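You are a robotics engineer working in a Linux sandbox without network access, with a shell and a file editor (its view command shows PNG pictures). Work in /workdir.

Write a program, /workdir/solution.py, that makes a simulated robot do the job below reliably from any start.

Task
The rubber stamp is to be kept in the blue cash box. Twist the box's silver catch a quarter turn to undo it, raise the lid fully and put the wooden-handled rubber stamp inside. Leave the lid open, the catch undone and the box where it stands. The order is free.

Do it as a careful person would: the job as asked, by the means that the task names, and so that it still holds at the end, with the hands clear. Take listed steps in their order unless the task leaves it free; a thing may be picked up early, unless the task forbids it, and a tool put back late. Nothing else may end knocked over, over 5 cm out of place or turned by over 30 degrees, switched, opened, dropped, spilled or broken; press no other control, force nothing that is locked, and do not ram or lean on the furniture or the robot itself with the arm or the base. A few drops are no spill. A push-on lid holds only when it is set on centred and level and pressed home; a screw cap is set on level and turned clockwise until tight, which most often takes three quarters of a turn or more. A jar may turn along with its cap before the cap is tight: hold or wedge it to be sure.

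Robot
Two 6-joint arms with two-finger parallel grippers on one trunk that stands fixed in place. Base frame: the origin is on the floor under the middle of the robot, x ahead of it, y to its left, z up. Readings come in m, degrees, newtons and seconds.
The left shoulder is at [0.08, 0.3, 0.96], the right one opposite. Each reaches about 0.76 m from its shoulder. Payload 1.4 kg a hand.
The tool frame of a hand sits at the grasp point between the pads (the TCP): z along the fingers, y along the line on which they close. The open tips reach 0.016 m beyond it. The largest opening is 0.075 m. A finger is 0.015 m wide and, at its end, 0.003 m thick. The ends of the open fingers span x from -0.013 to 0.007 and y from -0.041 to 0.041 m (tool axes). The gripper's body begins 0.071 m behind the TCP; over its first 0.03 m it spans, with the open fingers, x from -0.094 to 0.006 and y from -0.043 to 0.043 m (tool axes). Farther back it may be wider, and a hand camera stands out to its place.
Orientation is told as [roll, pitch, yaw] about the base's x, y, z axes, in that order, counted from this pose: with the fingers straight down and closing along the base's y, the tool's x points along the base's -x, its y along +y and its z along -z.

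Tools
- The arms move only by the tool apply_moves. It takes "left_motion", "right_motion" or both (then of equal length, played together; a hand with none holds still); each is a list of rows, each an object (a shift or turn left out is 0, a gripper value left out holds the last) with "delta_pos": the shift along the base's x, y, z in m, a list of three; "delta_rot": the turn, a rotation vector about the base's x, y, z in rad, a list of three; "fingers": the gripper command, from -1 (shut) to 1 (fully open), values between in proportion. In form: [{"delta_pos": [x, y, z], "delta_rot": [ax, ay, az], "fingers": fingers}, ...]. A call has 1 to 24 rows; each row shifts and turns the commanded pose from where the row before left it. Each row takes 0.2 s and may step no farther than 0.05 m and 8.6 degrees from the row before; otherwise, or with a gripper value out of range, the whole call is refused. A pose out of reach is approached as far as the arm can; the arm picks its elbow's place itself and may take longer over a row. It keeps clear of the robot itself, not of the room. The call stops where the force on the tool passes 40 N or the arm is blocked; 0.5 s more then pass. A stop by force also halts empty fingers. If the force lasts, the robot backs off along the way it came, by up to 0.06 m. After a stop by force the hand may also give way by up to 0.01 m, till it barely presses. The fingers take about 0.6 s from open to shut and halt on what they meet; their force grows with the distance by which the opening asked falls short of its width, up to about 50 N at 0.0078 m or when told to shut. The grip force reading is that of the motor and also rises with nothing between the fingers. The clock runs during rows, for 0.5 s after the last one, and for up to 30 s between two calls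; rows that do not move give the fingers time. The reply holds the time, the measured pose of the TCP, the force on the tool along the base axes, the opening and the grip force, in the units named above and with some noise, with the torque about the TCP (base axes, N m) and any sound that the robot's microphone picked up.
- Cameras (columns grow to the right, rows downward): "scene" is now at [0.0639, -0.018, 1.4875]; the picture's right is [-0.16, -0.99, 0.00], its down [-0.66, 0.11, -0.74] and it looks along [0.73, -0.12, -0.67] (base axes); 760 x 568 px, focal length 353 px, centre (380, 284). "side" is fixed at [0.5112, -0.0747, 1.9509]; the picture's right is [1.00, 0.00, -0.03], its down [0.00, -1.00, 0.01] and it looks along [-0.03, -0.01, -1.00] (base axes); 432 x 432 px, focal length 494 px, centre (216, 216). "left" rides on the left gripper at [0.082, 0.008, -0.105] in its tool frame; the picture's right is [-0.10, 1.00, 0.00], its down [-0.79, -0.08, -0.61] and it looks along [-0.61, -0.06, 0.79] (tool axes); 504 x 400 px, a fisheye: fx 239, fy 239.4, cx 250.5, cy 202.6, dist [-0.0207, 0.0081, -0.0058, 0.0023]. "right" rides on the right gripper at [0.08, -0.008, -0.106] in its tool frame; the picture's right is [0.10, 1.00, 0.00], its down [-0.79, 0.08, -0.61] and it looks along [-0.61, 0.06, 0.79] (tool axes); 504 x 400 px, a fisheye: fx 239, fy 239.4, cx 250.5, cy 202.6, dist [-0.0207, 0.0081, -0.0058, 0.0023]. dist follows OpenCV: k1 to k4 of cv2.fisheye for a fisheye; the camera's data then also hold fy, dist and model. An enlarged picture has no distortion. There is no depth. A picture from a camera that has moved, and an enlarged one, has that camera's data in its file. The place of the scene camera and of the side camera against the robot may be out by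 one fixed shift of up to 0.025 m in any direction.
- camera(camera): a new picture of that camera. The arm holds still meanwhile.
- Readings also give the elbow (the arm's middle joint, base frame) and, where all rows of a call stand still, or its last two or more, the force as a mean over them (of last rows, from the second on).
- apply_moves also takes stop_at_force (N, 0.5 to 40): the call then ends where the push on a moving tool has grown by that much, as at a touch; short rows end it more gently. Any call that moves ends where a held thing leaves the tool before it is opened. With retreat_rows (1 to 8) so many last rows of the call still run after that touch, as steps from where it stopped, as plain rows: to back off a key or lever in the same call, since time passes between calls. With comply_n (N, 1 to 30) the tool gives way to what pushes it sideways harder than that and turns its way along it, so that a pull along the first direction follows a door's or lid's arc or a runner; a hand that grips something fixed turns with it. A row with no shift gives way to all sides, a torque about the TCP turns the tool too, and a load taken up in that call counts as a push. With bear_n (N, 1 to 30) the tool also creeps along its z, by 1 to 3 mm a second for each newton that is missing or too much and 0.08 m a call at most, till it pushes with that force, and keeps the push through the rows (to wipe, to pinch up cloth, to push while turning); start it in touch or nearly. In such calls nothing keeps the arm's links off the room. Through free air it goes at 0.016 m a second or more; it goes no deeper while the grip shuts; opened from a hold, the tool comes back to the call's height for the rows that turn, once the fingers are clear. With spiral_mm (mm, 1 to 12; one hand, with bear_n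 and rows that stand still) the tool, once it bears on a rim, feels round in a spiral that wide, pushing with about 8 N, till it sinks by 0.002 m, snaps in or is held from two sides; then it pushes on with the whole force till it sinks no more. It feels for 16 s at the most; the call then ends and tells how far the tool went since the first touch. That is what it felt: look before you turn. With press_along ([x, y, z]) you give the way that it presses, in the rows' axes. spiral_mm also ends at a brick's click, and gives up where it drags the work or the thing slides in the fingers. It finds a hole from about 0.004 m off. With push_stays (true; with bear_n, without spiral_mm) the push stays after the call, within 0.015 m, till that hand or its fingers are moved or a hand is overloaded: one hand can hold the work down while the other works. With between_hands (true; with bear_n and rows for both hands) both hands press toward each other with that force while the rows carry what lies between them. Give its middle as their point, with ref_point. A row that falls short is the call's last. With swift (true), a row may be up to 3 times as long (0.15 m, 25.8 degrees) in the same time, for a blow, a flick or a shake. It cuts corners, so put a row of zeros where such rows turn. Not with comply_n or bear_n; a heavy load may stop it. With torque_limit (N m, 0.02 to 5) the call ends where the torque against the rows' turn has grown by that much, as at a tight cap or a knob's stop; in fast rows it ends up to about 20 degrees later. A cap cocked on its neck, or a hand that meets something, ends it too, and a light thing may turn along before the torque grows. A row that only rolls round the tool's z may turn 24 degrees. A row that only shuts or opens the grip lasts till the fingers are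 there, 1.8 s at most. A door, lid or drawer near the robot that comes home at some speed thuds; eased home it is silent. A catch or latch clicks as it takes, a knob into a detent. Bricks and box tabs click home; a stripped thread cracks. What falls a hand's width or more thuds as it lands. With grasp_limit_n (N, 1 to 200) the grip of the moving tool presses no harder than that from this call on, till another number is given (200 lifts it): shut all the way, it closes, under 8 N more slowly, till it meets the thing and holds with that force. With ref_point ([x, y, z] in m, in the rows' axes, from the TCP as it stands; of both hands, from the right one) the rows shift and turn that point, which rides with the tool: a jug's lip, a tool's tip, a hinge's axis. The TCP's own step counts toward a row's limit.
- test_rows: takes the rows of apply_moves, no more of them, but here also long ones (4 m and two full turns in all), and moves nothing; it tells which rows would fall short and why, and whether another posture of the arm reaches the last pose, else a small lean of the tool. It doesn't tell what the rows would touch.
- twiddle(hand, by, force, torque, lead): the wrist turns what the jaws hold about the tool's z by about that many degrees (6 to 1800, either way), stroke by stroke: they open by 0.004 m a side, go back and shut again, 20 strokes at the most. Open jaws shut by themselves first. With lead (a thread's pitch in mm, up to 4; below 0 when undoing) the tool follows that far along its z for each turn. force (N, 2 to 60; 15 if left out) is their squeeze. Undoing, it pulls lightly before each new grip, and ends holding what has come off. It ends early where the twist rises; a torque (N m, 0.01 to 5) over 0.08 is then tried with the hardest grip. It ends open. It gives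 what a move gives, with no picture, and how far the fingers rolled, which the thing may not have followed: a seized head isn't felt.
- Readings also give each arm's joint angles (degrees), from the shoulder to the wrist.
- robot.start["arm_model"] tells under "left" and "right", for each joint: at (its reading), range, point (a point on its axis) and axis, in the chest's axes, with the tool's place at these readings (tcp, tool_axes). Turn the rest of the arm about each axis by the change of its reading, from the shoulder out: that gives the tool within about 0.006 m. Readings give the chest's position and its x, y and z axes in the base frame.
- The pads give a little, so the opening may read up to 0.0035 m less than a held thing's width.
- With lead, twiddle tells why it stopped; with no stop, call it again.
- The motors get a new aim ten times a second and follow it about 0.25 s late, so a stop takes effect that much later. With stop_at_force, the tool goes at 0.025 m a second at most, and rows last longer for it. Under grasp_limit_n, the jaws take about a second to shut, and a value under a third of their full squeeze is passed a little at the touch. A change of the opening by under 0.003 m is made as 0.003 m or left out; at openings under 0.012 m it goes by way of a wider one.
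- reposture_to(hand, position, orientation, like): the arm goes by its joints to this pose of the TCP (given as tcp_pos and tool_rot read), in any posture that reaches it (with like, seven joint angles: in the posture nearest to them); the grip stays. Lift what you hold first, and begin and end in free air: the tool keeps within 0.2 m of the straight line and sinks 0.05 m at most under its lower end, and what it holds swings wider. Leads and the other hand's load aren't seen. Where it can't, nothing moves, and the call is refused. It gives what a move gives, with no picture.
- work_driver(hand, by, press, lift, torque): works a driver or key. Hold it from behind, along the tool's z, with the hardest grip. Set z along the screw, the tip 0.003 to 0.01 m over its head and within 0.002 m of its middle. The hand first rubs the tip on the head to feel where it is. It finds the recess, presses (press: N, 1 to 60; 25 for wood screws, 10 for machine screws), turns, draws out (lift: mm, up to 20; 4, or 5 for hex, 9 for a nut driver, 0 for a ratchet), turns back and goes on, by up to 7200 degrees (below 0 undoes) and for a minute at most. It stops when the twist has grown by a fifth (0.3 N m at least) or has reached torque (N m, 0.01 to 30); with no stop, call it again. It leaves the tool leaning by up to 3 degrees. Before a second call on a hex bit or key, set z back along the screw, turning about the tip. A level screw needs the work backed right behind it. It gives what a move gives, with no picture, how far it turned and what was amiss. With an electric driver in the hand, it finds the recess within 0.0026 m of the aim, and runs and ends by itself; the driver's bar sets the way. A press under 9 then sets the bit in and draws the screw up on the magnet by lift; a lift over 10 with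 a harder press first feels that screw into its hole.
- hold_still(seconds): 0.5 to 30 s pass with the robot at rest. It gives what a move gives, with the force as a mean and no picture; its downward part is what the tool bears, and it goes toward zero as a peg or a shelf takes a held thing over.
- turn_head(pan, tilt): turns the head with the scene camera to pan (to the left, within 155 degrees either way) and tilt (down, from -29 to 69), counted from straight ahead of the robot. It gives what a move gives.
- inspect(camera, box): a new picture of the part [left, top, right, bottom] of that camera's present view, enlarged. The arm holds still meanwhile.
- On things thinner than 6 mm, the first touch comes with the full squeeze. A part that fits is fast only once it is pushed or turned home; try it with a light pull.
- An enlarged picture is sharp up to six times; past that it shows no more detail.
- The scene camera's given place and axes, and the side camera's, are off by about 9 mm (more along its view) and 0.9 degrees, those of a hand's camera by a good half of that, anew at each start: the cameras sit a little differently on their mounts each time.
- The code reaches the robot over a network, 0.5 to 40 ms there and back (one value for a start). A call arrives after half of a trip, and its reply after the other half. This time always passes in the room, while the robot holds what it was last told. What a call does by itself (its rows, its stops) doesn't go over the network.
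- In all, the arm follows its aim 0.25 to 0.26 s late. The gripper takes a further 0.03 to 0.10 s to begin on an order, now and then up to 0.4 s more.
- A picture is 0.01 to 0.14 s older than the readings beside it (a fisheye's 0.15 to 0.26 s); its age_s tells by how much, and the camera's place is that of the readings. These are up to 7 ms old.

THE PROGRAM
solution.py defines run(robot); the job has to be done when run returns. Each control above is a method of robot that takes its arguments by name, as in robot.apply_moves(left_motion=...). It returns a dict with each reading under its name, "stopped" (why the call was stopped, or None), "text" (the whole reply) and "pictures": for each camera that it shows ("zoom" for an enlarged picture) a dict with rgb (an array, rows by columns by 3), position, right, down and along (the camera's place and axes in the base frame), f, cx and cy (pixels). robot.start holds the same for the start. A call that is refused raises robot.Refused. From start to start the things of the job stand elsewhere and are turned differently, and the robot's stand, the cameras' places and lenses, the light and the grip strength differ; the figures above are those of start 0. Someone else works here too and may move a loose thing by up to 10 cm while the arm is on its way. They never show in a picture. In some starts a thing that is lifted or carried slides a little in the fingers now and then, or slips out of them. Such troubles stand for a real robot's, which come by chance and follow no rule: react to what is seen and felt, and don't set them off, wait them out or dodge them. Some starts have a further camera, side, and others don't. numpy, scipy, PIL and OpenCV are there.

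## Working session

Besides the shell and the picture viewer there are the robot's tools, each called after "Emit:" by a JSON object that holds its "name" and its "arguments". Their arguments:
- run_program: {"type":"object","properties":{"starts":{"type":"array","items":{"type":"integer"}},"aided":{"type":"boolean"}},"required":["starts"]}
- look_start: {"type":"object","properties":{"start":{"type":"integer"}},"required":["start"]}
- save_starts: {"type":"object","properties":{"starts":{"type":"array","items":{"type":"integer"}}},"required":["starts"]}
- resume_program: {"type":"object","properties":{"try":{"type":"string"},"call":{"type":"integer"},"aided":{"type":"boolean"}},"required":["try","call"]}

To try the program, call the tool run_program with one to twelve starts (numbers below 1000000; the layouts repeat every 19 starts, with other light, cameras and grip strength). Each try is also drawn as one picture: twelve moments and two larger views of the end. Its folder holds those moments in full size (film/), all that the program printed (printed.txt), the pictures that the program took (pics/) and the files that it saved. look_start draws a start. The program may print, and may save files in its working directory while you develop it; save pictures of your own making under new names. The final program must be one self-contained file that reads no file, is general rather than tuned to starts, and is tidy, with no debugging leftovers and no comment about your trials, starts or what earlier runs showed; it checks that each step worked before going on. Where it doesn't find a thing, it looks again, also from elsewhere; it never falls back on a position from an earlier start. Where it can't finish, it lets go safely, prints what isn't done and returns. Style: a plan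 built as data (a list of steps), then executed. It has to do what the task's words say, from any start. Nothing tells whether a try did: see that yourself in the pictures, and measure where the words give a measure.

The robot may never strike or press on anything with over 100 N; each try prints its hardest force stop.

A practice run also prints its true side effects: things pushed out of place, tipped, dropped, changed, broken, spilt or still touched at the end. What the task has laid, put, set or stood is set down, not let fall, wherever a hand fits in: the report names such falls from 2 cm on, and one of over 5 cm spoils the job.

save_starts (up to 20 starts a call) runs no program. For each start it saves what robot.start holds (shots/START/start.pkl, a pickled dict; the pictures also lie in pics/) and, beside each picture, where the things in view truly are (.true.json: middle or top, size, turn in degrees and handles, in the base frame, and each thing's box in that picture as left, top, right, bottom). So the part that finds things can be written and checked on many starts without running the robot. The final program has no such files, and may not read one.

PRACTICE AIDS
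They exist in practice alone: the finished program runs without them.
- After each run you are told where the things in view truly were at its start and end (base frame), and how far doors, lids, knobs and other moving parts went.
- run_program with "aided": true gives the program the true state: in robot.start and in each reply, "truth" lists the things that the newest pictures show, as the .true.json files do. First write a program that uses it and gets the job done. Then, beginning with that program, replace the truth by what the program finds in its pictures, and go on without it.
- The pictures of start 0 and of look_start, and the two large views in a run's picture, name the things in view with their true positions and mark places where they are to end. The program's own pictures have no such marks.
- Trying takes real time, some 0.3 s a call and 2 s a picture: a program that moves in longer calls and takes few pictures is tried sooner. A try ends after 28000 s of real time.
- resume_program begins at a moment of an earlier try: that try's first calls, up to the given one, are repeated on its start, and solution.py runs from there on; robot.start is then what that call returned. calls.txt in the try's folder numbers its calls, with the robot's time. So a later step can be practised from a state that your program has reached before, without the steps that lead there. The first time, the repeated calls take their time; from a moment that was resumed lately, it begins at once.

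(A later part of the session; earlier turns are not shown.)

View /workdir/view/a.png

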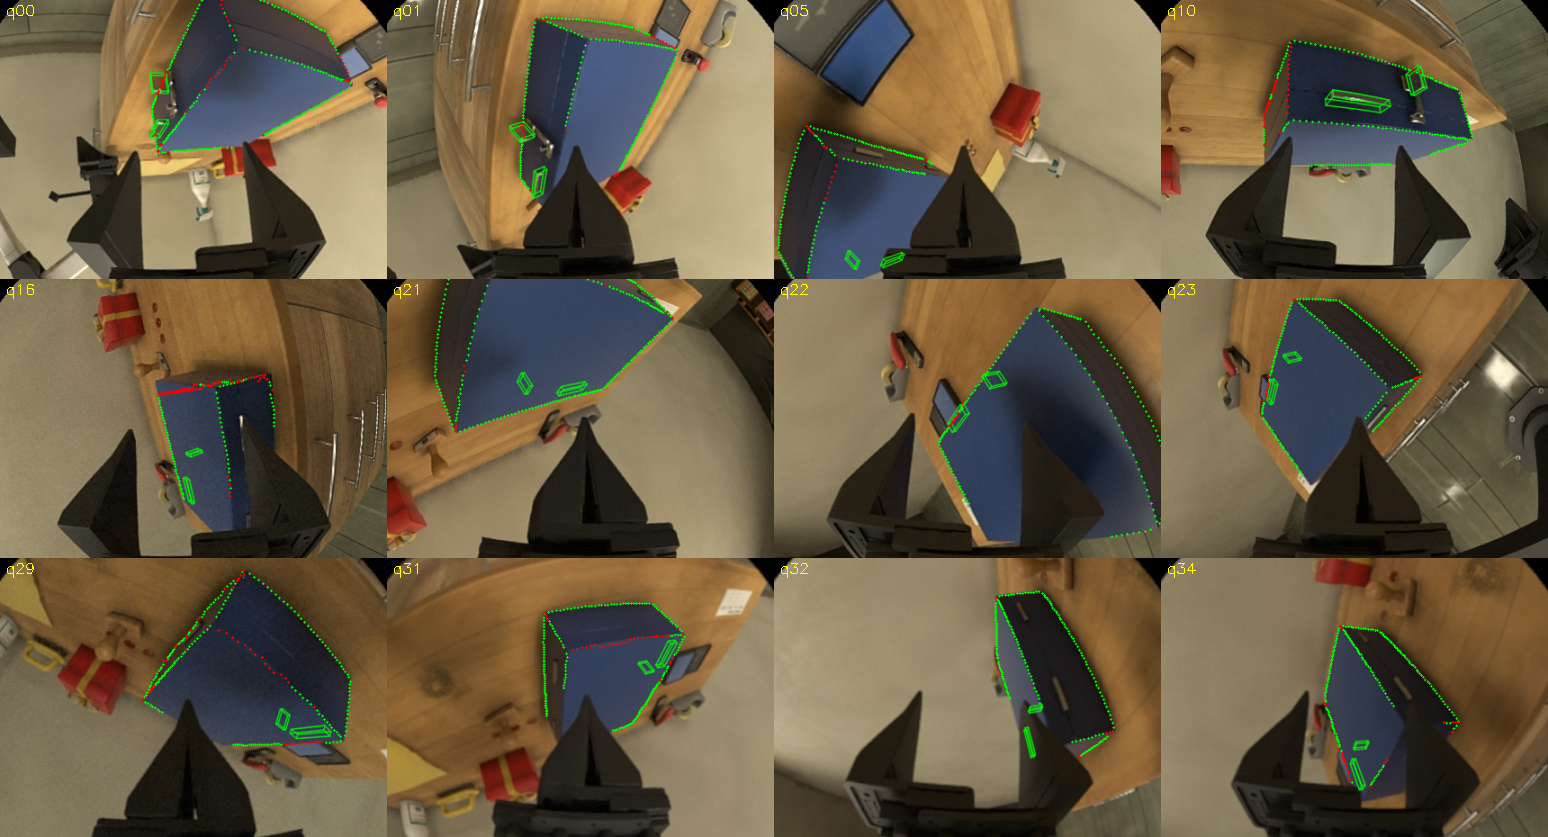

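```bash
cd /workdir; ls; ls dev runs; cat dev/kin.py; cat dev/geo.py; cat dev/mv.py; cat dev/dog.py
```

```text
dev
pics
runs
shots
solution.py
start0
view
dev:
armfit.py
chk.py
col1.py
dims.py
dog.py
fric.py
geo.py
hullview.py
hullview2.py
kin.py
mock.py
mv.py
reach1.py
reach2.py
t1.py
t2.py
t3.py
t4.py
t5.py
tr1.py
v.py
vis.py

runs:
002_start6
003_start6
004_start6
005_start0
006_start6
007_start6
008_start13
008_start2
008_start6
009_start13
009_start2
009_start6
import numpy as np
from scipy.spatial.transform import Rotation as Rot

UPPER, FORE, LINK, HAND_Z, HAND_X = 0.264, (0.245, 0.06), 0.074, 0.1663, 0.044
BASE = {'left': np.array([0.06, 0.3, 0.96]), 'right': np.array([0.06, -0.3, 0.96])}
LO = np.array([-148, -88, 14, -88, -88, -118.])
HI = np.array([148, 118, 175, 88, 88, 118.])
DOWN = np.diag([-1., 1., -1.])

def rot(axis, deg):
    return Rot.from_rotvec(np.radians(deg) * np.asarray(axis, float)).as_matrix()
def pose(R, p):
    T = np.eye(4); T[:3, :3] = R; T[:3, 3] = p
    return T
def inv(T):
    return pose(T[:3, :3].T, -T[:3, :3].T @ T[:3, 3])
def apply(T, P):
    return np.asarray(P) @ T[:3, :3].T + T[:3, 3]
def read_pose(r, hand):
    return pose(Rot.from_euler('xyz', r[hand + '_tool_rot'], degrees=True).as_matrix() @ DOWN, r[hand + '_tcp_pos'])
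def read_q(r, hand):
    a = r[hand + '_joint angles']; s = 1 if hand == 'right' else -1
    return np.array([s * a[0], a[1], a[3], a[4], -s * (a[5] - 90), s * a[6]])
def fk(hand, q, links=False):
    R = rot([0, 0, 1], q[0]); p0 = BASE[hand] + R @ [0.02, 0, 0]
    R = R @ rot([0, 1, 0], q[1]); p1 = p0 + R @ [0, 0, UPPER]
    R = R @ rot([0, 1, 0], q[2] - 90); p2 = p1 + R @ [FORE[0], 0, FORE[1]]
    R = R @ rot([0, 1, 0], q[3]); p3 = p2 + R @ [LINK, 0, 0]; R4 = R
    R = R @ rot([0, 0, 1], q[4]) @ rot([1, 0, 0], q[5]) @ rot([0, 1, 0], 90)
    T = pose(R, p3 + R @ [HAND_X, 0, HAND_Z])
    return (T, [p0, p1, p2, p3], R4) if links else T
def ik(hand, R, p):
    """R (...,3,3), p (...,3) -> joint angles (...,6), reach slack in m"""
    x, z = R[..., 0], R[..., 2]
    w = p - HAND_Z * z - HAND_X * x - BASE[hand]
    q1 = np.arctan2(w[..., 1], w[..., 0]); c, s = np.cos(q1), np.sin(q1)
    za, zb = c * z[..., 0] + s * z[..., 1], -s * z[..., 0] + c * z[..., 1]
    q5 = np.arcsin(np.clip(zb, -1, 1)); pit = np.arctan2(-z[..., 2], za)
    r = np.hypot(w[..., 0], w[..., 1]) - 0.02 - LINK * np.cos(pit); h = w[..., 2] + LINK * np.sin(pit)
    d = np.hypot(r, h); f = np.hypot(*FORE); off = np.arctan2(FORE[1], FORE[0])
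    bend = np.arccos(np.clip((d * d - UPPER ** 2 - f * f) / (2 * UPPER * f), -1, 1))
    q2 = np.arctan2(r, h) - np.arctan2(f * np.sin(bend), UPPER + f * np.cos(bend))
    q3 = bend + off
    q4 = pit - (q2 + q3 - np.pi / 2)
    up = np.stack([c * np.sin(pit), s * np.sin(pit), np.cos(pit)], -1)
    q6 = np.arctan2(np.sum(R[..., 1] * up, -1), -np.sum(x * up, -1))
    q = np.degrees(np.stack([q1, q2, q3, q4, q5, q6], -1))
    return (q + 180) % 360 - 180, UPPER + f - d
def margin(hand, R, p):
    q, slack = ik(hand, R, p)
    m = np.minimum(q - LO, HI - q); m[..., 2] = np.where(slack > 0, m[..., 2], slack * 1000)
    return m.min(-1)
from kin import *
import json,glob,itertools
def layout(s):
    T={}
    for f in glob.glob(f'/workdir/shots/{s}/pics/*.true.json'):
        for t in json.load(open(f))['things']: T[t['name']]=t
    b=T['cash box']; c=T['cash box catch']; l=T['cash box lid']; st=T['rubber stamp']
    d=np.array(l['pivot'])-c['pivot']
    return pose(rot([0,0,1],np.degrees(np.arctan2(d[1],d[0]))),b['centre'][:2]+[0.9]), pose(rot([0,0,1],st['yaw']),st['centre'][:2]+[0.9])
ZS=[16,0,-14,-34,-46,-53,-64]
def finger_pts(step=3):
    P=[]
    z=16.
    while z>=-64:
        x0=np.interp(-z,-np.array(ZS),[-6,-20,-34,-55,-75,-97,-97]); x1=np.interp(-z,[-16,64],[6,8]); t=np.interp(-z,[-16,0,10,52],[3,5,7.5,22])
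        st=step*(1 if z>-15 else 2)
        for x in np.linspace(x0,x1,int((x1-x0)/st)+2): P+=[(x,0,z),(x,t,z)]
        for y in np.linspace(0,t,int(t/st)+2)[1:-1]: P+=[(x0,y,z),(x1,y,z)]
        z-=step*(0.7 if z>-15 else 1.3)
    return np.array(P)/1000
def boxsurf(lo,hi,st):
    ax=[np.linspace(a,b,int((b-a)/st)+2) for a,b in zip(lo,hi)]
    G=np.stack(np.meshgrid(*ax,indexing='ij'),-1).reshape(-1,3)
    return G[((G==lo)|(G==hi)).any(1)]/1000
FING=finger_pts()
def body_pts(hand):
    s=1 if hand=='left' else -1
    cyl=np.array([(-44+30*np.cos(a),30*np.sin(a),z) for a in np.arange(0,6.28,0.4) for z in range(-90,-170,-12)])/1000
    stalk=np.array([(x,s*8*(x+44)/126+dy,-107+dz) for x in range(-10,80,8) for dy in(-5,5) for dz in (-5,5)])/1000
    u=np.array([v for v in itertools.product((-1,0,1),repeat=3) if any(v)],float);u/=np.linalg.norm(u,axis=1)[:,None]
    cam=np.array([0.086,s*0.008,-0.111])+u*0.017
    return np.vstack([boxsurf([-100,-43,-90],[8,43,-64],10),boxsurf([-95,-15,-107],[-75,15,-90],10),cyl,stalk,cam])
BODY={h:body_pts(h) for h in BASE}
def hand_pts(hand,opening):
    f=FING+[0,opening/2,0]
    return np.vstack([f,f*[1,-1,1],BODY[hand]])
def sdbox(P,b):
    lo=np.array(b[0::2])/1000;hi=np.array(b[1::2])/1000
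    q=np.abs(P-(lo+hi)/2)-(hi-lo)/2
    return np.linalg.norm(np.maximum(q,0),axis=-1)+np.minimum(q.max(-1),0)
BOX=[-85,85,-125,125,0,80];TAB=[-100,-85,-95,-41,59,65];PIN=[-97,-85,-2.5,2.5,58,63]
WING=[-112,-93,-2.5,2.5,16,42];HOOK=[[-92.5,-89.5,-8,13,22,36],[-92.5,-89.5,7,13,36,66],[-92.5,-89.5,-7,13,66,72]]
class Arm:
    def __init__(self, robot, hand):
        self.robot, self.hand = robot, hand
        self.r = robot.start
        self.cmd = read_pose(self.r, hand)
    def now(self): return read_pose(self.r, self.hand)
    def rows(self, poses, step=0.045, turn=8.0):
        rows = []; A = self.cmd
        for B in poses:
            d = B[:3, 3] - A[:3, 3]; w = Rot.from_matrix(B[:3, :3] @ A[:3, :3].T).as_rotvec()
            n = max(1, int(np.ceil(max(np.linalg.norm(d) / step, np.degrees(np.linalg.norm(w)) / turn))))
            rows += [{'delta_pos': (d / n).tolist(), 'delta_rot': (w / n).tolist()} for _ in range(n)]
            A = B
        return rows
    def follow(self, poses, step=0.045, turn=8.0, fingers=None, **kw):
        rows = self.rows(poses, step, turn)
        if fingers is not None: rows[0]['fingers'] = fingers
        for i in range(0, len(rows), 24):
            self.r = self.robot.apply_moves(**{self.hand + '_motion': rows[i:i + 24]}, **kw)
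            if self.r['stopped'] or 'out of reach' in self.r['text']:
                print('!!', self.r['stopped'], [l for l in self.r['text'].split('\n') if 'reach' in l])
                self.cmd = self.now(); return False
        self.cmd = poses[-1].copy()
        return True
    def joints_to(self, q, **kw):
        q0 = ik(self.hand, self.cmd[:3, :3], self.cmd[:3, 3])[0]
        n = int(np.abs(q - q0).max() / 4) + 1
        return self.follow([fk(self.hand, q0 + (q - q0) * (i + 1) / n) for i in range(n)], **kw)
    def grip(self, f, **kw):
        self.r = self.robot.apply_moves(**{self.hand + '_motion': [{'fingers': f}]}, **kw)
    def err(self):
        T = self.now()
        return np.round((T[:3, 3] - self.cmd[:3, 3]) * 1000, 1), np.round(np.degrees(Rot.from_matrix(T[:3, :3] @ self.cmd[:3, :3].T).as_rotvec()), 1)
import os as _os, threading as _th
def _bark():
    import faulthandler, sys
    print('WATCHDOG', flush=True); faulthandler.dump_traceback(file=sys.stdout); _os._exit(3)
_t = _th.Timer(DOG_SECONDS, _bark); _t.daemon = True; _t.start()
```

```bash
cd /workdir/dev; cat vis.py; cat tr1.py; cat mock.py; cat t5.py
```

```text
from geo import *
import cv2
from scipy.ndimage import map_coordinates, gaussian_filter1d

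class View:
    def __init__(self, pic):
        self.pic = pic
        self.rgb = pic['rgb'].astype(np.float32)
        u, _, vt = np.linalg.svd(np.stack([pic['right'], pic['down'], pic['along']], 1))
        self.T = pose(u @ vt, pic['position'])
        self.f = np.array([pic['f'], pic.get('fy', pic['f'])]); self.c = np.array([pic['cx'], pic['cy']]) - 0.5
        self.k = pic['dist'] if pic.get('model') == 'fisheye' else None
        s = cv2.GaussianBlur(self.rgb, (0, 0), 0.7)
        self.blue = 2 * np.log((s[..., 2] + 6) / (s[..., 1] + 6))
        self.light = np.log(s.mean(2) + 8)
    def project(self, P):
        r = np.hypot(P[..., 0], P[..., 1]) + 1e-9
        if self.k is None: s = 1 / np.maximum(P[..., 2], 1e-3)
        else:
            t = np.arctan2(r, P[..., 2]); s = t * np.polyval(np.r_[self.k[::-1], 1], t * t) / r
        return self.c + self.f * P[..., :2] * s[..., None]
    def rays(self, uv):
        m = (np.asarray(uv, float) - self.c) / self.f
        d = np.concatenate([m, np.ones(m.shape[:-1] + (1,))], -1)
        if self.k is not None:
            r = np.linalg.norm(m, axis=-1) + 1e-9; t = r
            for _ in range(5): t = r / np.polyval(np.r_[self.k[::-1], 1], t * t)
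            d = np.concatenate([m * (np.sin(t) / r)[..., None], np.cos(t)[..., None]], -1)
        return d / np.linalg.norm(d, axis=-1, keepdims=True)
    def at(self, img, uv):
        return map_coordinates(img, [uv[..., 1], uv[..., 0]], order=1, mode='nearest')
    def inside(self, uv, pad=3):
        h, w = self.blue.shape
        ok = (uv[..., 0] > pad) & (uv[..., 0] < w - 1 - pad) & (uv[..., 1] > pad) & (uv[..., 1] < h - 1 - pad)
        return ok & (np.linalg.norm(uv - self.c, axis=-1) < 250 - pad) if self.k is not None else ok

def cuboid_edges(b, step=0.005):
    """points, tangents and the normals of the two faces that meet, along the 12 edges"""
    lo, hi = np.array(b[0::2]) / 1000, np.array(b[1::2]) / 1000; out = []
    E = np.eye(3)
    for a in range(3):
        i, j = [k for k in range(3) if k != a]
        t = np.arange(lo[a] + 0.004, hi[a] - 0.003, step)
        for si, sj in itertools.product((-1, 1), repeat=2):
            p = np.zeros((len(t), 3)); p[:, a] = t; p[:, i] = hi[i] if si > 0 else lo[i]; p[:, j] = hi[j] if sj > 0 else lo[j]
            out.append(np.stack([p, 0 * p + E[a], 0 * p + si * E[i], 0 * p + sj * E[j]], 1))
    return np.vstack(out)
EDGES = cuboid_edges(BOX)

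def hand_mask(v, X, opening, grow):
    """X: tool in camera frame"""
    m = np.zeros(v.blue.shape, np.uint8)
    f = FING + [0, opening / 2, 0]
    for P in (f, f * [1, -1, 1], boxsurf([-100,-60,-90],[8,60,-62],10), boxsurf([-74,-30,-170],[-14,30,-90],10)):
        cv2.fillConvexPoly(m, cv2.convexHull(v.project(apply(X, P)).astype(np.int32)), 1)
    return cv2.dilate(m, cv2.getStructuringElement(cv2.MORPH_ELLIPSE, (2 * grow + 1,) * 2)).astype(np.float32)

def twist(x, about):
    R = Rot.from_rotvec(x[3:]).as_matrix()
    return pose(R, about - R @ about + x[:3])

def edge_profiles(v, M, edges, reach, mask):
    """Edge strength along the normals of the model's visible edges."""
    P = apply(M, edges[:, 0]); t, n1, n2 = (edges[:, k] @ M[:3, :3].T for k in (1, 2, 3))
    d = P / np.linalg.norm(P, axis=1, keepdims=True)
    f1, f2 = np.sum(n1 * d, 1), np.sum(n2 * d, 1)
    uv = v.project(P); along = v.project(P + 1e-3 * t) - uv; ln = np.linalg.norm(along, axis=1); along /= ln[:, None]
    n = np.stack([along[:, 1], -along[:, 0]], 1); n *= np.sign(np.sum(n * (v.project(P + 1e-3 * (n1 + n2)) - uv), 1))[:, None]
    use = (np.minimum(f1, f2) < 0) & v.inside(uv) & (d[:, 2] > 0.3)
    if mask is not None: use &= v.at(mask, uv) < 0.5
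    rim = (np.maximum(f1, f2) > -0.02)[use]; uv, n, along = uv[use], n[use], along[use]
    s = np.arange(-reach - 4, reach + 4.1, 0.5); G = uv[:, None] + s[None, :, None] * n[:, None]
    blue, light = (sum(v.at(img, G + k * along[:, None]) for k in (-1.5, 0, 1.5)) / 3 for img in (v.blue, v.light))
    slope = lambda a: gaussian_filter1d(a, 1.2, axis=1, order=1) * 6
    soft = gaussian_filter1d(blue, 2, axis=1); inner, outer = np.roll(soft, 6, 1), np.roll(soft, -6, 1)
    ramp = lambda a, lo, hi: np.clip((a - lo) / (hi - lo), 0, 1)
    g = np.hypot(slope(light), 0.4 * slope(blue))
    peak = (g >= np.roll(g, 1, 1)) & (g >= np.roll(g, -1, 1))
    outline = ramp(inner - outer, 0.15, 0.6) * ramp(inner, -0.9, -0.4) * ramp(-outer, -0.1, 0.35)
    crease = 0.6 * ramp(np.minimum(inner, outer), -0.7, -0.3) * ramp(np.maximum(inner, outer), -0.1, 0.2)
    w = peak * ramp(g, 0.06, 0.3) * np.where(rim[:, None], outline, crease) * v.inside(G) * (np.abs(s) <= reach)
    if mask is not None: w *= v.at(mask, G) < 0.1
    a, b = np.roll(g, 1, 1), np.roll(g, -1, 1)
    where = s + np.clip(0.25 * (a - b) / np.minimum(a - 2 * g + b, -1e-6), -0.5, 0.5)
    top = np.argsort(-w, axis=1)[:, :4]
    return edges[use, 0], uv, n, np.take_along_axis(where, top, 1), np.take_along_axis(w, top, 1), rim

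def track(v, M0, about, sig, mask=None, starts=40, edges=EDGES, dbg=None):
    """M0: box in camera frame"""
    x = np.zeros(6); rng = np.random.default_rng(0)
    for reach, widths, count in ((50, (16, 11, 8, 5, 3), starts), (16, (6, 4, 3, 2, 1.5), starts // 3), (5, (2, 1.2, 0.8), 1), (3, (0.8, 0.6, 0.6), 1)):
        if count == 0: continue
        M = twist(x, about) @ M0
        P, uv, n, where, w, rim = edge_profiles(v, M, edges, reach, mask)
        if len(P) < 20: return M, 0, 0, np.ones(6)
        J = np.stack([np.sum((v.project(apply(twist(x + 1e-5 * e, about) @ M0, P)) - uv) * n, 1) / 1e-5 for e in np.eye(6)], 1)
        D = rng.normal(size=(count, 6)) * sig * reach / 70; D[0] = 0
        for width in np.repeat(widths, 3):
            r = where - (D @ J.T)[..., None]; k = w * np.exp(-0.5 * (r / width) ** 2)
            tot = k.sum(2); pull = (k * r).sum(2) / (tot + 1e-9); wt = tot / (tot + 0.1) / (3 * width) ** 2
            Hs = np.einsum('ki,ia,ib->kab', wt, J, J, optimize=True) + np.diag(sig ** -2.0)
            D += np.linalg.solve(Hs, ((wt * pull) @ J - (x + D) / sig ** 2)[..., None])[..., 0]
        best = (k.max(2).sum(1) - np.sum(((x + D) / sig) ** 2, 1)).argmax()
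        x = x + D[best]
    good = tot[best] > 0.1
    if dbg is not None:
        dbg.update(target=uv + n * (J @ D[best] + pull[best])[:, None], good=good, rms=np.sqrt(np.mean(pull[best][good] ** 2)))
    return twist(x, about) @ M0, good.sum(), good[rim].mean(), np.sqrt(np.diag(np.linalg.inv(Hs[best])))

def draw(v, M, parts, k=1, col=(0,255,0), im=None):
    if im is None: im = cv2.resize(v.pic['rgb'], None, fx=k, fy=k, interpolation=cv2.INTER_CUBIC)
    for b in parts:
        V=np.array(list(itertools.product(b[:2],b[2:4],b[4:])))/1000
        for j in range(8):
            for m in (1,2,4):
                if not j&m:
                    u=(v.project(apply(M,np.linspace(V[j],V[j|m],20)))+.5)*k-.5;cv2.polylines(im,[(u*16).astype(np.int32)],False,col,1,cv2.LINE_AA,4)
    return im
from vis import *
import pickle,time
np.set_printoptions(precision=1,suppress=True,linewidth=200,floatmode='fixed',sign=' ')
n=0;rows=[]
for s in (6,2,13):
    B,log,pics=pickle.load(open(f'../runs/009_start{s}/o.pkl','rb'))
    for h,pic,T,q,o in pics:
        if 'dist' not in pic: continue
        v=View(pic);X=inv(v.T)@T;dbg={}
        M,cnt,fr,sd=track(v,inv(v.T)@B,X[:3,3],np.r_[[0.012]*3,[0.07]*3],hand_mask(v,X,o,10),dbg=dbg)
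        Tt=B@inv(M)@X;E=inv(T)@Tt
        rows.append((s,h,q,T,Tt))
        print(s,h[0],cnt,'%.2f %.2f'%(fr,dbg['rms']),'sd',sd[:3]*1e3,'q',np.round(q).astype(int),'tool err',E[:3,3]*1e3,np.degrees(Rot.from_matrix(E[:3,:3]).as_rotvec()))
        im=draw(v,M,[TAB,WING])
        for p,g in zip(dbg['target'],dbg['good']): cv2.circle(im,tuple(np.round(p).astype(int).tolist()),1,(0,255,0) if g else (255,0,0),-1)
        cv2.imwrite(f'/tmp/q{n:02d}.png',im[20:330,40:470,::-1]);n+=1
pickle.dump(rows,open('/tmp/rows.pkl','wb'))
"""Kinematic stand-in for dry runs: perfect tracking, start pictures only."""
import sys,pickle,json,glob,runpy,os,numpy as np
sys.path.insert(0,'/workdir/dev')
from kin import *
class Mock:
    class Refused(Exception): pass
    def __init__(s,n):
        s.start=pickle.load(open(f'/workdir/shots/{n}/start.pkl','rb'));T={}
        for f in glob.glob(f'/workdir/shots/{n}/pics/*.true.json'):
            for t in json.load(open(f))['things']: T[t['name']]=t
        s.start['truth']=list(T.values());s.r=dict(s.start);s.n=0
    def apply_moves(s,**k):
        s.n+=1;s.r=dict(s.r)
        for h in BASE:
            T=read_pose(s.r,h);rows=k.get(h+'_motion',[]);assert len(rows)<=24
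            for row in rows:
                T=pose(Rot.from_rotvec(row.get('delta_rot',[0,0,0])).as_matrix()@T[:3,:3],T[:3,3]+row.get('delta_pos',[0,0,0]))
                if 'fingers' in row: s.r[h+'_opening']=(row['fingers']+1)*0.0375
            s.r[h+'_tcp_pos']=T[:3,3].tolist();s.r[h+'_tool_rot']=Rot.from_matrix(T[:3,:3]@DOWN).as_euler('xyz',degrees=True).tolist()
            q=ik(h,T[:3,:3],T[:3,3])[0];g=1 if h=='right' else -1
            s.r[h+'_joint angles']=[g*q[0],q[1],0,q[2],q[3],90-g*q[4],g*q[5]]
        return s.r
    def hold_still(s,**k): return s.r
    def camera(s,camera): s.n+=1;return s.r
    def inspect(s,camera,box): s.n+=1;return dict(s.r,pictures={'zoom':s.start['pictures'][camera]})
if __name__=='__main__':
    os.chdir('/tmp')
    for n in sys.argv[1:]:
        m=Mock(int(n));runpy.run_path('/workdir/solution.py')['run'](m);print('mock ok',n,m.n,'calls')
import pickle
def boxpose(r):
    T={t['name']:t for t in r['truth']}
    b=T['cash box']; c=T['cash box catch']; l=T['cash box lid']
    d=np.array(l['pivot'])-c['pivot']
    return pose(rot([0,0,1],np.degrees(np.arctan2(d[1],d[0]))),b['centre'][:2]+[b['foot_top_z'][0]])
def run(robot):
    B=boxpose(robot.start); rng=np.random.default_rng(1); log=[];pics=[]
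    for h in ('left','right'):
        a = Arm(robot, h); H=hand_pts(h,0.075)[::5]
        cam0=robot.start['pictures'][h]; C=inv(a.cmd)@pose(np.stack([cam0['right'],cam0['down'],cam0['along']],1),cam0['position'])
        a.follow([pose(a.cmd[:3,:3], a.cmd[:3,3]+[0,0,0.11])])
        home=np.array([0,5,80,55,0,0.]); a.joints_to(home)
        def rec(tag): log.append((h,tag,ik(h,a.cmd[:3,:3],a.cmd[:3,3])[0],read_q(a.r,h),a.now(),a.r[h+'_force'],a.r[h+'_ft_torque'],a.r['clock']))
        def low(q):
            P=apply(fk(h,q),H); return P[:,2].min()
        q=home
        for k in range(6):
            Rs=Rot.random(20000,random_state=k).as_matrix();ps=apply(B,rng.uniform([-0.16,-0.16,0.12],[0.16,0.16,0.17],(20000,3)))
            d=apply(B,[0,0,0.05])-ps-Rs@C[:3,3];cs=np.sum(d*(Rs@C[:3,2]),1)/np.linalg.norm(d,axis=1)
            ok=np.where((margin(h,Rs,ps)>8)&(cs>0.88)&(ps[:,1]*(1 if h=='left' else -1)>-0.08))[0]
            for i in ok[:300]:
                q2=ik(h,Rs[i],ps[i])[0]
                if low(q2)>1.005 and min(low(q+(q2-q)*t) for t in np.linspace(0.3,1,10))>0.998: break
            else: print('none',len(ok),low(q),low(q2),[round(low(q+(q2-q)*t),3) for t in np.linspace(0.3,1,10)]); continue
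            q=q2; a.joints_to(q,fingers=1 if k%2==0 else -1); rec('big')
            pics.append((h,robot.camera(camera=h)['pictures'][h],a.now(),read_q(a.r,h),a.r[h+'_opening']))
            if k<2: pics.append((h,robot.inspect(camera=h,box=[160,130,350,280])['pictures']['zoom'],a.now(),read_q(a.r,h),a.r[h+'_opening']))
            a.r=robot.hold_still(seconds=2); rec('hold')
            for j in range(9):
                qq=q+rng.normal(size=6)*[0.7,0.9,1.2,1.5,1.5,1.5]
                if j%3==2: qq=last+rng.normal(size=6)*0.3
                last=qq;a.joints_to(qq); rec('small')
            a.joints_to(q); rec('small')
        a.joints_to(home)
    pickle.dump((B,log,pics),open('o.pkl','wb'))
```

View /workdir/start0/pics/000_scene.png

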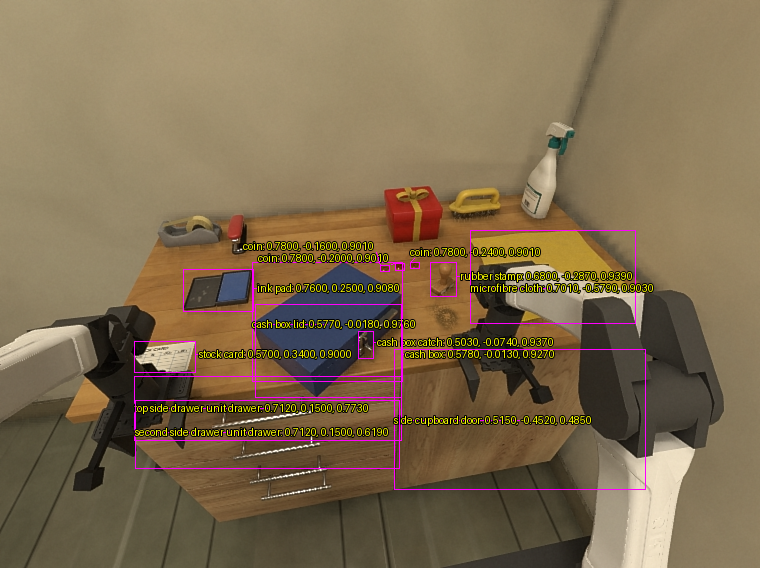

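```bash
cd /workdir; ls runs/009_start6 runs/009_start6/pics | head -80; cat shots/6/pics/*scene.true.json | head -c 5000; cat dev/t4.py; cat dev/v.py
```

```text
runs/009_start6:
calls.txt
film
film.png
o.pkl
pics
printed.txt
solution.py

runs/009_start6/pics:
000_left.json
000_left.png
000_right.json
000_right.png
000_scene.json
000_scene.png
000_side.json
000_side.png
005_left.json
005_left.png
006_zoom.json
006_zoom.png
021_left.json
021_left.png
022_zoom.json
022_zoom.png
037_left.json
037_left.png
053_left.json
053_left.png
070_left.json
070_left.png
087_left.json
087_left.png
108_right.json
108_right.png
109_zoom.json
109_zoom.png
125_right.json
125_right.png
126_zoom.json
126_zoom.png
141_right.json
141_right.png
155_right.json
155_right.png
170_right.json
170_right.png
184_right.json
184_right.png
{"time_s": 0.0, "things": [{"name": "cash box catch", "centre": [0.495, 0.079, 0.937], "handles": [[0.488, 0.076, 0.929]], "moves": "turns", "axis": [-0.99, -0.13, 0.0], "pivot": [0.501, 0.078, 0.929], "now": 0.0, "shut_open": [0.0, 90.0], "box": [286, 374, 303, 405]}, {"name": "cash box lid", "centre": [0.587, 0.087, 0.976], "handles": [[0.507, 0.01, 0.962]], "moves": "turns", "axis": [-0.13, 0.99, 0.0], "pivot": [0.677, 0.102, 0.955], "now": -0.0, "shut_open": [0.0, 105.0], "box": [214, 294, 366, 393]}, {"name": "rubber stamp", "centre": [0.584, -0.161, 0.939], "size": [0.062, 0.032, 0.078], "yaw": 138.0, "tilt": 0, "foot_top_z": [0.9, 0.978], "handles": [[0.584, -0.161, 0.961]], "box": [409, 325, 437, 367]}, {"name": "cash box", "centre": [0.591, 0.09, 0.927], "size": [0.17, 0.25, 0.055], "yaw": 8.0, "tilt": 0, "foot_top_z": [0.9, 0.955], "box": [218, 365, 367, 412]}, {"name": "stock card", "centre": [0.57, 0.34, 0.9], "size": [0.127, 0.076, 0.0], "yaw": -90.0, "tilt":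 0, "foot_top_z": [0.9, 0.9], "box": [134, 364, 200, 393]}, {"name": "top side drawer unit drawer", "centre": [0.712, 0.15, 0.773], "handles": [[0.468, 0.15, 0.792]], "moves": "slides", "axis": [-1.0, 0.0, 0.0], "now": 0.0, "shut_open": [0.0, 0.475], "box": [129, 414, 421, 469]}, {"name": "ink pad", "centre": [0.76, 0.25, 0.908], "size": [0.11, 0.144, 0.016], "yaw": 0.0, "tilt": 0, "foot_top_z": [0.9, 0.916], "box": [189, 288, 265, 330]}, {"name": "coin", "centre": [0.78, -0.24, 0.901], "size": [0.024, 0.024, 0.002], "yaw": 60.0, "tilt": 0, "foot_top_z": [0.9, 0.902], "box": [435, 287, 445, 294]}, {"name": "coin", "centre": [0.78, -0.2, 0.901], "size": [0.024, 0.024, 0.002], "yaw": 30.0, "tilt": 0, "foot_top_z": [0.9, 0.902], "box": [418, 288, 429, 295]}, {"name": "coin", "centre": [0.78, -0.16, 0.901], "size": [0.024, 0.024, 0.002], "yaw": 0.0, "tilt": 0, "foot_top_z": [0.9, 0.902], "box": [402, 289, 412, 296]}, {"name": "microfibre cloth", "centre": [0.701, -0.579, 0.903], "corners": [[0.863, -0.424, 0.903], [0.54, -0.422, 0.905], [0.531, -0.745, 0.903], [0.855, -0.747, 0.904]], "top_z": 0.906, "own_corners": [[0.531, -0.745, 0.903], [0.855, -0.747, 0.904], [0.863, -0.424, 0.903], [0.54, -0.422, 0.905]], "lies_open": 1.0, "box": [502, 258, 695, 360]}, {"name": "second side drawer unit drawer", "centre": [0.712, 0.15, 0.619], "handles": [[0.468, 0.15, 0.638]], "moves": "slides", "axis": [-1.0, 0.0, 0.0], "now": 0.0, "shut_open": [0.0, 0.475], "box": [131, 441, 418, 502]}, {"name": "side cupboard door", "centre": [0.515, -0.452, 0.485], "handles": [[0.468, -0.705, 0.747]], "moves": "turns", "axis": [0.0, 0.0, -1.0], "pivot": [0.506, -0.153, 0.484], "now": 0.0, "shut_open": [0.0, 108.0], "box": [407, 395, 702, 546]}]}import pickle
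def boxpose(r):
    T={t['name']:t for t in r['truth']}
    b=T['cash box']; c=T['cash box catch']; l=T['cash box lid']
    d=np.array(l['pivot'])-c['pivot']
    return pose(rot([0,0,1],np.degrees(np.arctan2(d[1],d[0]))),b['centre'][:2]+[b['foot_top_z'][0]])
def state(r):
    T={t['name']:t for t in r['truth']}
    return [T[k].get('now',T[k]['centre']) for k in ('cash box catch','cash box lid','cash box') if k in T]
def frame(z,x):
    z=np.array(z,float);z/=np.linalg.norm(z);x=np.array(x,float);x-=z*(x@z);x/=np.linalg.norm(x)
    return np.stack([x,np.cross(z,x),z],1)
def run(robot):
    np.set_printoptions(suppress=True,linewidth=200)
    B=boxpose(robot.start)
    a = Arm(robot, 'left')
    a.follow([pose(a.cmd[:3,:3], a.cmd[:3,3]+[0,0,0.11])])
    R=frame([0.55,0,-0.83],[-1,0,0])
    def at(p): return B@pose(R,np.array(p)/1000-R[:,2]*0.016)
    def log(tag):
        tip=apply(inv(B)@a.now(),[0,0,0.016])*1000
        print(tag,np.round(tip,1),'dq',np.round(ik('left',a.now()[:3,:3],a.now()[:3,3])[0]-ik('left',a.cmd[:3,:3],a.cmd[:3,3])[0],2),a.r['left_force'],state(a.r),[l for l in a.r['text'].split('\n') if 'sound' in l or 'heard' in l])
    def go(p,n=2,**kw):
        T=at(p); C=T.copy(); C[:3,3]+=a.cmd[:3,3]-a.now()[:3,3]
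        a.follow([C],step=0.01,**kw)
        for i in range(n):
            C=a.cmd.copy();e=T[:3,3]-a.now()[:3,3]
            if np.linalg.norm(e)<0.001: break
            C[:3,3]+=e; a.follow([C],step=0.01)
        log(p)
    T=at([-150,-14,110]); a.joints_to(ik('left',T[:3,:3],T[:3,3])[0],fingers=-1); log('h')
    a.follow([at([-118,-14,56])],step=0.01); log('h')
    go([-106,-12,37]); robot.camera(camera='left')
    for y in range(-9,16,3):
        C=a.cmd.copy();C[:3,3]+=B[:3,1]*0.003;a.follow([C]);log(y)
    robot.camera(camera='left')
    C=a.cmd.copy();C[:3,3]+=B[:3,1]*-0.003;a.follow([C]);log(y)
    for z in range(5):
        C=a.cmd.copy();C[2,3]-=0.003;a.follow([C]);log(z)
    robot.camera(camera='left')
    a.follow([at([-130,5,80])],step=0.02); log('h')
    robot.camera(camera='left')
import cv2,sys,numpy as np
# v.py cols scale files...
cols=int(sys.argv[1]);sc=float(sys.argv[2]);ims=[]
for f in sys.argv[3:]:
    i=cv2.imread(f);i=cv2.resize(i,None,fx=sc,fy=sc,interpolation=cv2.INTER_AREA if sc<1 else cv2.INTER_CUBIC)
    cv2.putText(i,f.split('/')[-1][:-4],(5,15),0,0.5,(0,255,255),1);ims.append(i)
H=max(i.shape[0] for i in ims);W=max(i.shape[1] for i in ims)
ims=[np.pad(i,((0,H-i.shape[0]),(0,W-i.shape[1]),(0,0))) for i in ims]
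while len(ims)%cols: ims.append(np.zeros_like(ims[0]))
cv2.imwrite('/workdir/view/a.png',np.vstack([np.hstack(ims[k:k+cols]) for k in range(0,len(ims),cols)]))
```

```bash
cd /workdir/dev; python3 v.py 3 0.8 ../runs/009_start6/pics/{005_left,006_zoom,022_zoom}.png ../runs/009_start2/pics/{005_left,006_zoom,022_zoom}.png; cat ../runs/009_start6/pics/006_zoom.json; cat ../runs/009_start6/pics/005_left.json; cat ../runs/007_start6/printed.txt | cut -c1-200 | head -30
```

```text
{"position": [0.4179, 0.2652, 1.0718], "right": [0.8951, 0.3651, 0.2558], "down": [-0.1587, -0.2754, 0.9482], "along": [0.4166, -0.8893, -0.1886], "f": 573.9, "cx": 238.3, "cy": 245.0, "age_s": 0.176}{"position": [0.4179, 0.2653, 1.0718], "right": [0.895, 0.3655, 0.2558], "down": [-0.1585, -0.2756, 0.9482], "along": [0.4171, -0.8891, -0.1887], "f": 239.0, "cx": 250.5, "cy": 202.6, "fy": 239.4, "dist": [-0.0207, 0.0081, -0.0058, 0.0023], "model": "fisheye", "age_s": 0.199}h [-151.4  -11.8  101.6] dq [ 0.21  0.74  0.37  0.38 -0.43  0.42] [-0.9, 1.1, -2.5] [0.0, -0.0, [0.591, 0.09, 0.927]] []
h [-118.6  -15.    63.2] dq [-0.23 -0.34 -0.97  0.91  0.3  -0.32] [-1.4, -0.3, 0.8] [0.0, -0.0, [0.591, 0.09, 0.927]] []
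[-106, -12, 37] [-106.1  -11.6   37.7] dq [-0.19 -0.59 -0.72  0.9   0.27 -0.29] [-5.2, 2.8, -1.0] [0.0, -0.0, [0.591, 0.09, 0.927]] []
-9 [-105.4  -10.2   35.3] dq [-0.26 -0.11 -0.95  0.75  0.25 -0.39] [6.0, -3.4, 1.7] [0.0, -0.0, [0.591, 0.09, 0.927]] []
-6 [-105.6  -10.6   32.9] dq [-0.46  0.38 -1.19  0.52 -0.08 -0.31] [0.7, -3.6, 0.8] [0.0, -0.0, [0.591, 0.09, 0.927]] []
-3 [-105.5  -10.8   32.3] dq [-0.65  0.52 -1.19  0.04 -0.34 -0.34] [3.6, -4.8, 1.7] [0.0, -0.0, [0.591, 0.09, 0.927]] []
0 [-105.4  -10.8   32.3] dq [-0.79  0.55 -1.15 -0.4  -0.66 -0.41] [2.8, -4.9, 2.4] [0.0, -0.0, [0.591, 0.09, 0.927]] []
3 [-105.4  -10.8   32.3] dq [-0.92  0.66 -1.26 -0.7  -1.05 -0.5 ] [3.7, -6.7, 0.9] [0.0, -0.0, [0.591, 0.09, 0.927]] []
6 [-105.4  -10.9   32.2] dq [-1.01  0.83 -1.45 -0.91 -1.56 -0.51] [4.2, -5.6, 1.6] [0.0, -0.0, [0.591, 0.09, 0.927]] []
9 [-105.4  -10.9   32.2] dq [-1.2   0.81 -1.27 -1.52 -1.81 -0.59] [3.4, -6.8, 1.4] [0.0, -0.0, [0.591, 0.09, 0.927]] []
12 [-105.2  -10.9   32.4] dq [-1.24  0.79 -1.2  -2.01 -2.4  -0.58] [3.7, -7.1, 1.6] [0.0, -0.0, [0.591, 0.09, 0.927]] []
15 [-105.6   -8.4   32.8] dq [-1.21  0.67 -1.1  -2.07 -2.74 -0.54] [4.2, -6.5, 0.4] [0.0, -0.0, [0.591, 0.091, 0.927]] []
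15 [-105.8   -8.7   32.6] dq [-0.93  0.23 -0.4  -2.42 -2.86 -0.28] [-0.8, -2.7, -0.8] [0.0, -0.0, [0.591, 0.091, 0.927]] []
0 [-105.8   -8.7   32.5] dq [-0.93  0.17 -0.96 -1.79 -2.86 -0.28] [1.3, -5.1, 0.9] [0.0, -0.0, [0.591, 0.091, 0.927]] []
1 [-105.7   -8.7   32.3] dq [-0.93  0.11 -1.52 -1.18 -2.86 -0.28] [2.9, -5.5, 3.5] [0.0, -0.0, [0.591, 0.091, 0.927]] []
2 [-105.8   -8.9   32.1] dq [-0.92 -0.02 -1.96 -0.67 -2.95 -0.26] [3.5, -6.1, 4.9] [0.0, -0.0, [0.591, 0.091, 0.927]] []
3 [-105.7   -9.    31.7] dq [-0.93 -0.3  -2.04 -0.56 -2.95 -0.25] [3.2, -6.3, 5.4] [0.0, -0.0, [0.591, 0.091, 0.927]] []
4 [-105.1   -9.4   30.7] dq [-1.01 -0.54 -1.98 -0.75 -2.71 -0.25] [5.3, -7.2, 6.5] [0.0, -0.0, [0.591, 0.091, 0.927]] []
h [-130.1    5.6   71.4] dq [ 0.22  0.98  0.15 -0.02 -0.5   0.34] [0.0, 1.3, -3.1] [15.4, -0.0, [0.591, 0.092, 0.927]] [][ WARN:0@0.047] global loadsave.cpp:275 findDecoder imread_('../runs/009_start2/pics/022_zoom.png'): can't open/read file: check file path/integrity
Traceback (most recent call last):
  File "/workdir/dev/v.py", line 5, in <module>
    i=cv2.imread(f);i=cv2.resize(i,None,fx=sc,fy=sc,interpolation=cv2.INTER_AREA if sc<1 else cv2.INTER_CUBIC)
                      ~~~~~~~~~~^^^^^^^^^^^^^^^^^^^^^^^^^^^^^^^^^^^^^^^^^^^^^^^^^^^^^^^^^^^^^^^^^^^^^^^^^^^^^^
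cv2.error: OpenCV(4.12.0) /io/opencv/modules/imgproc/src/resize.cpp:4208: error: (-215:Assertion failed) !ssize.empty() in function 'resize'
```

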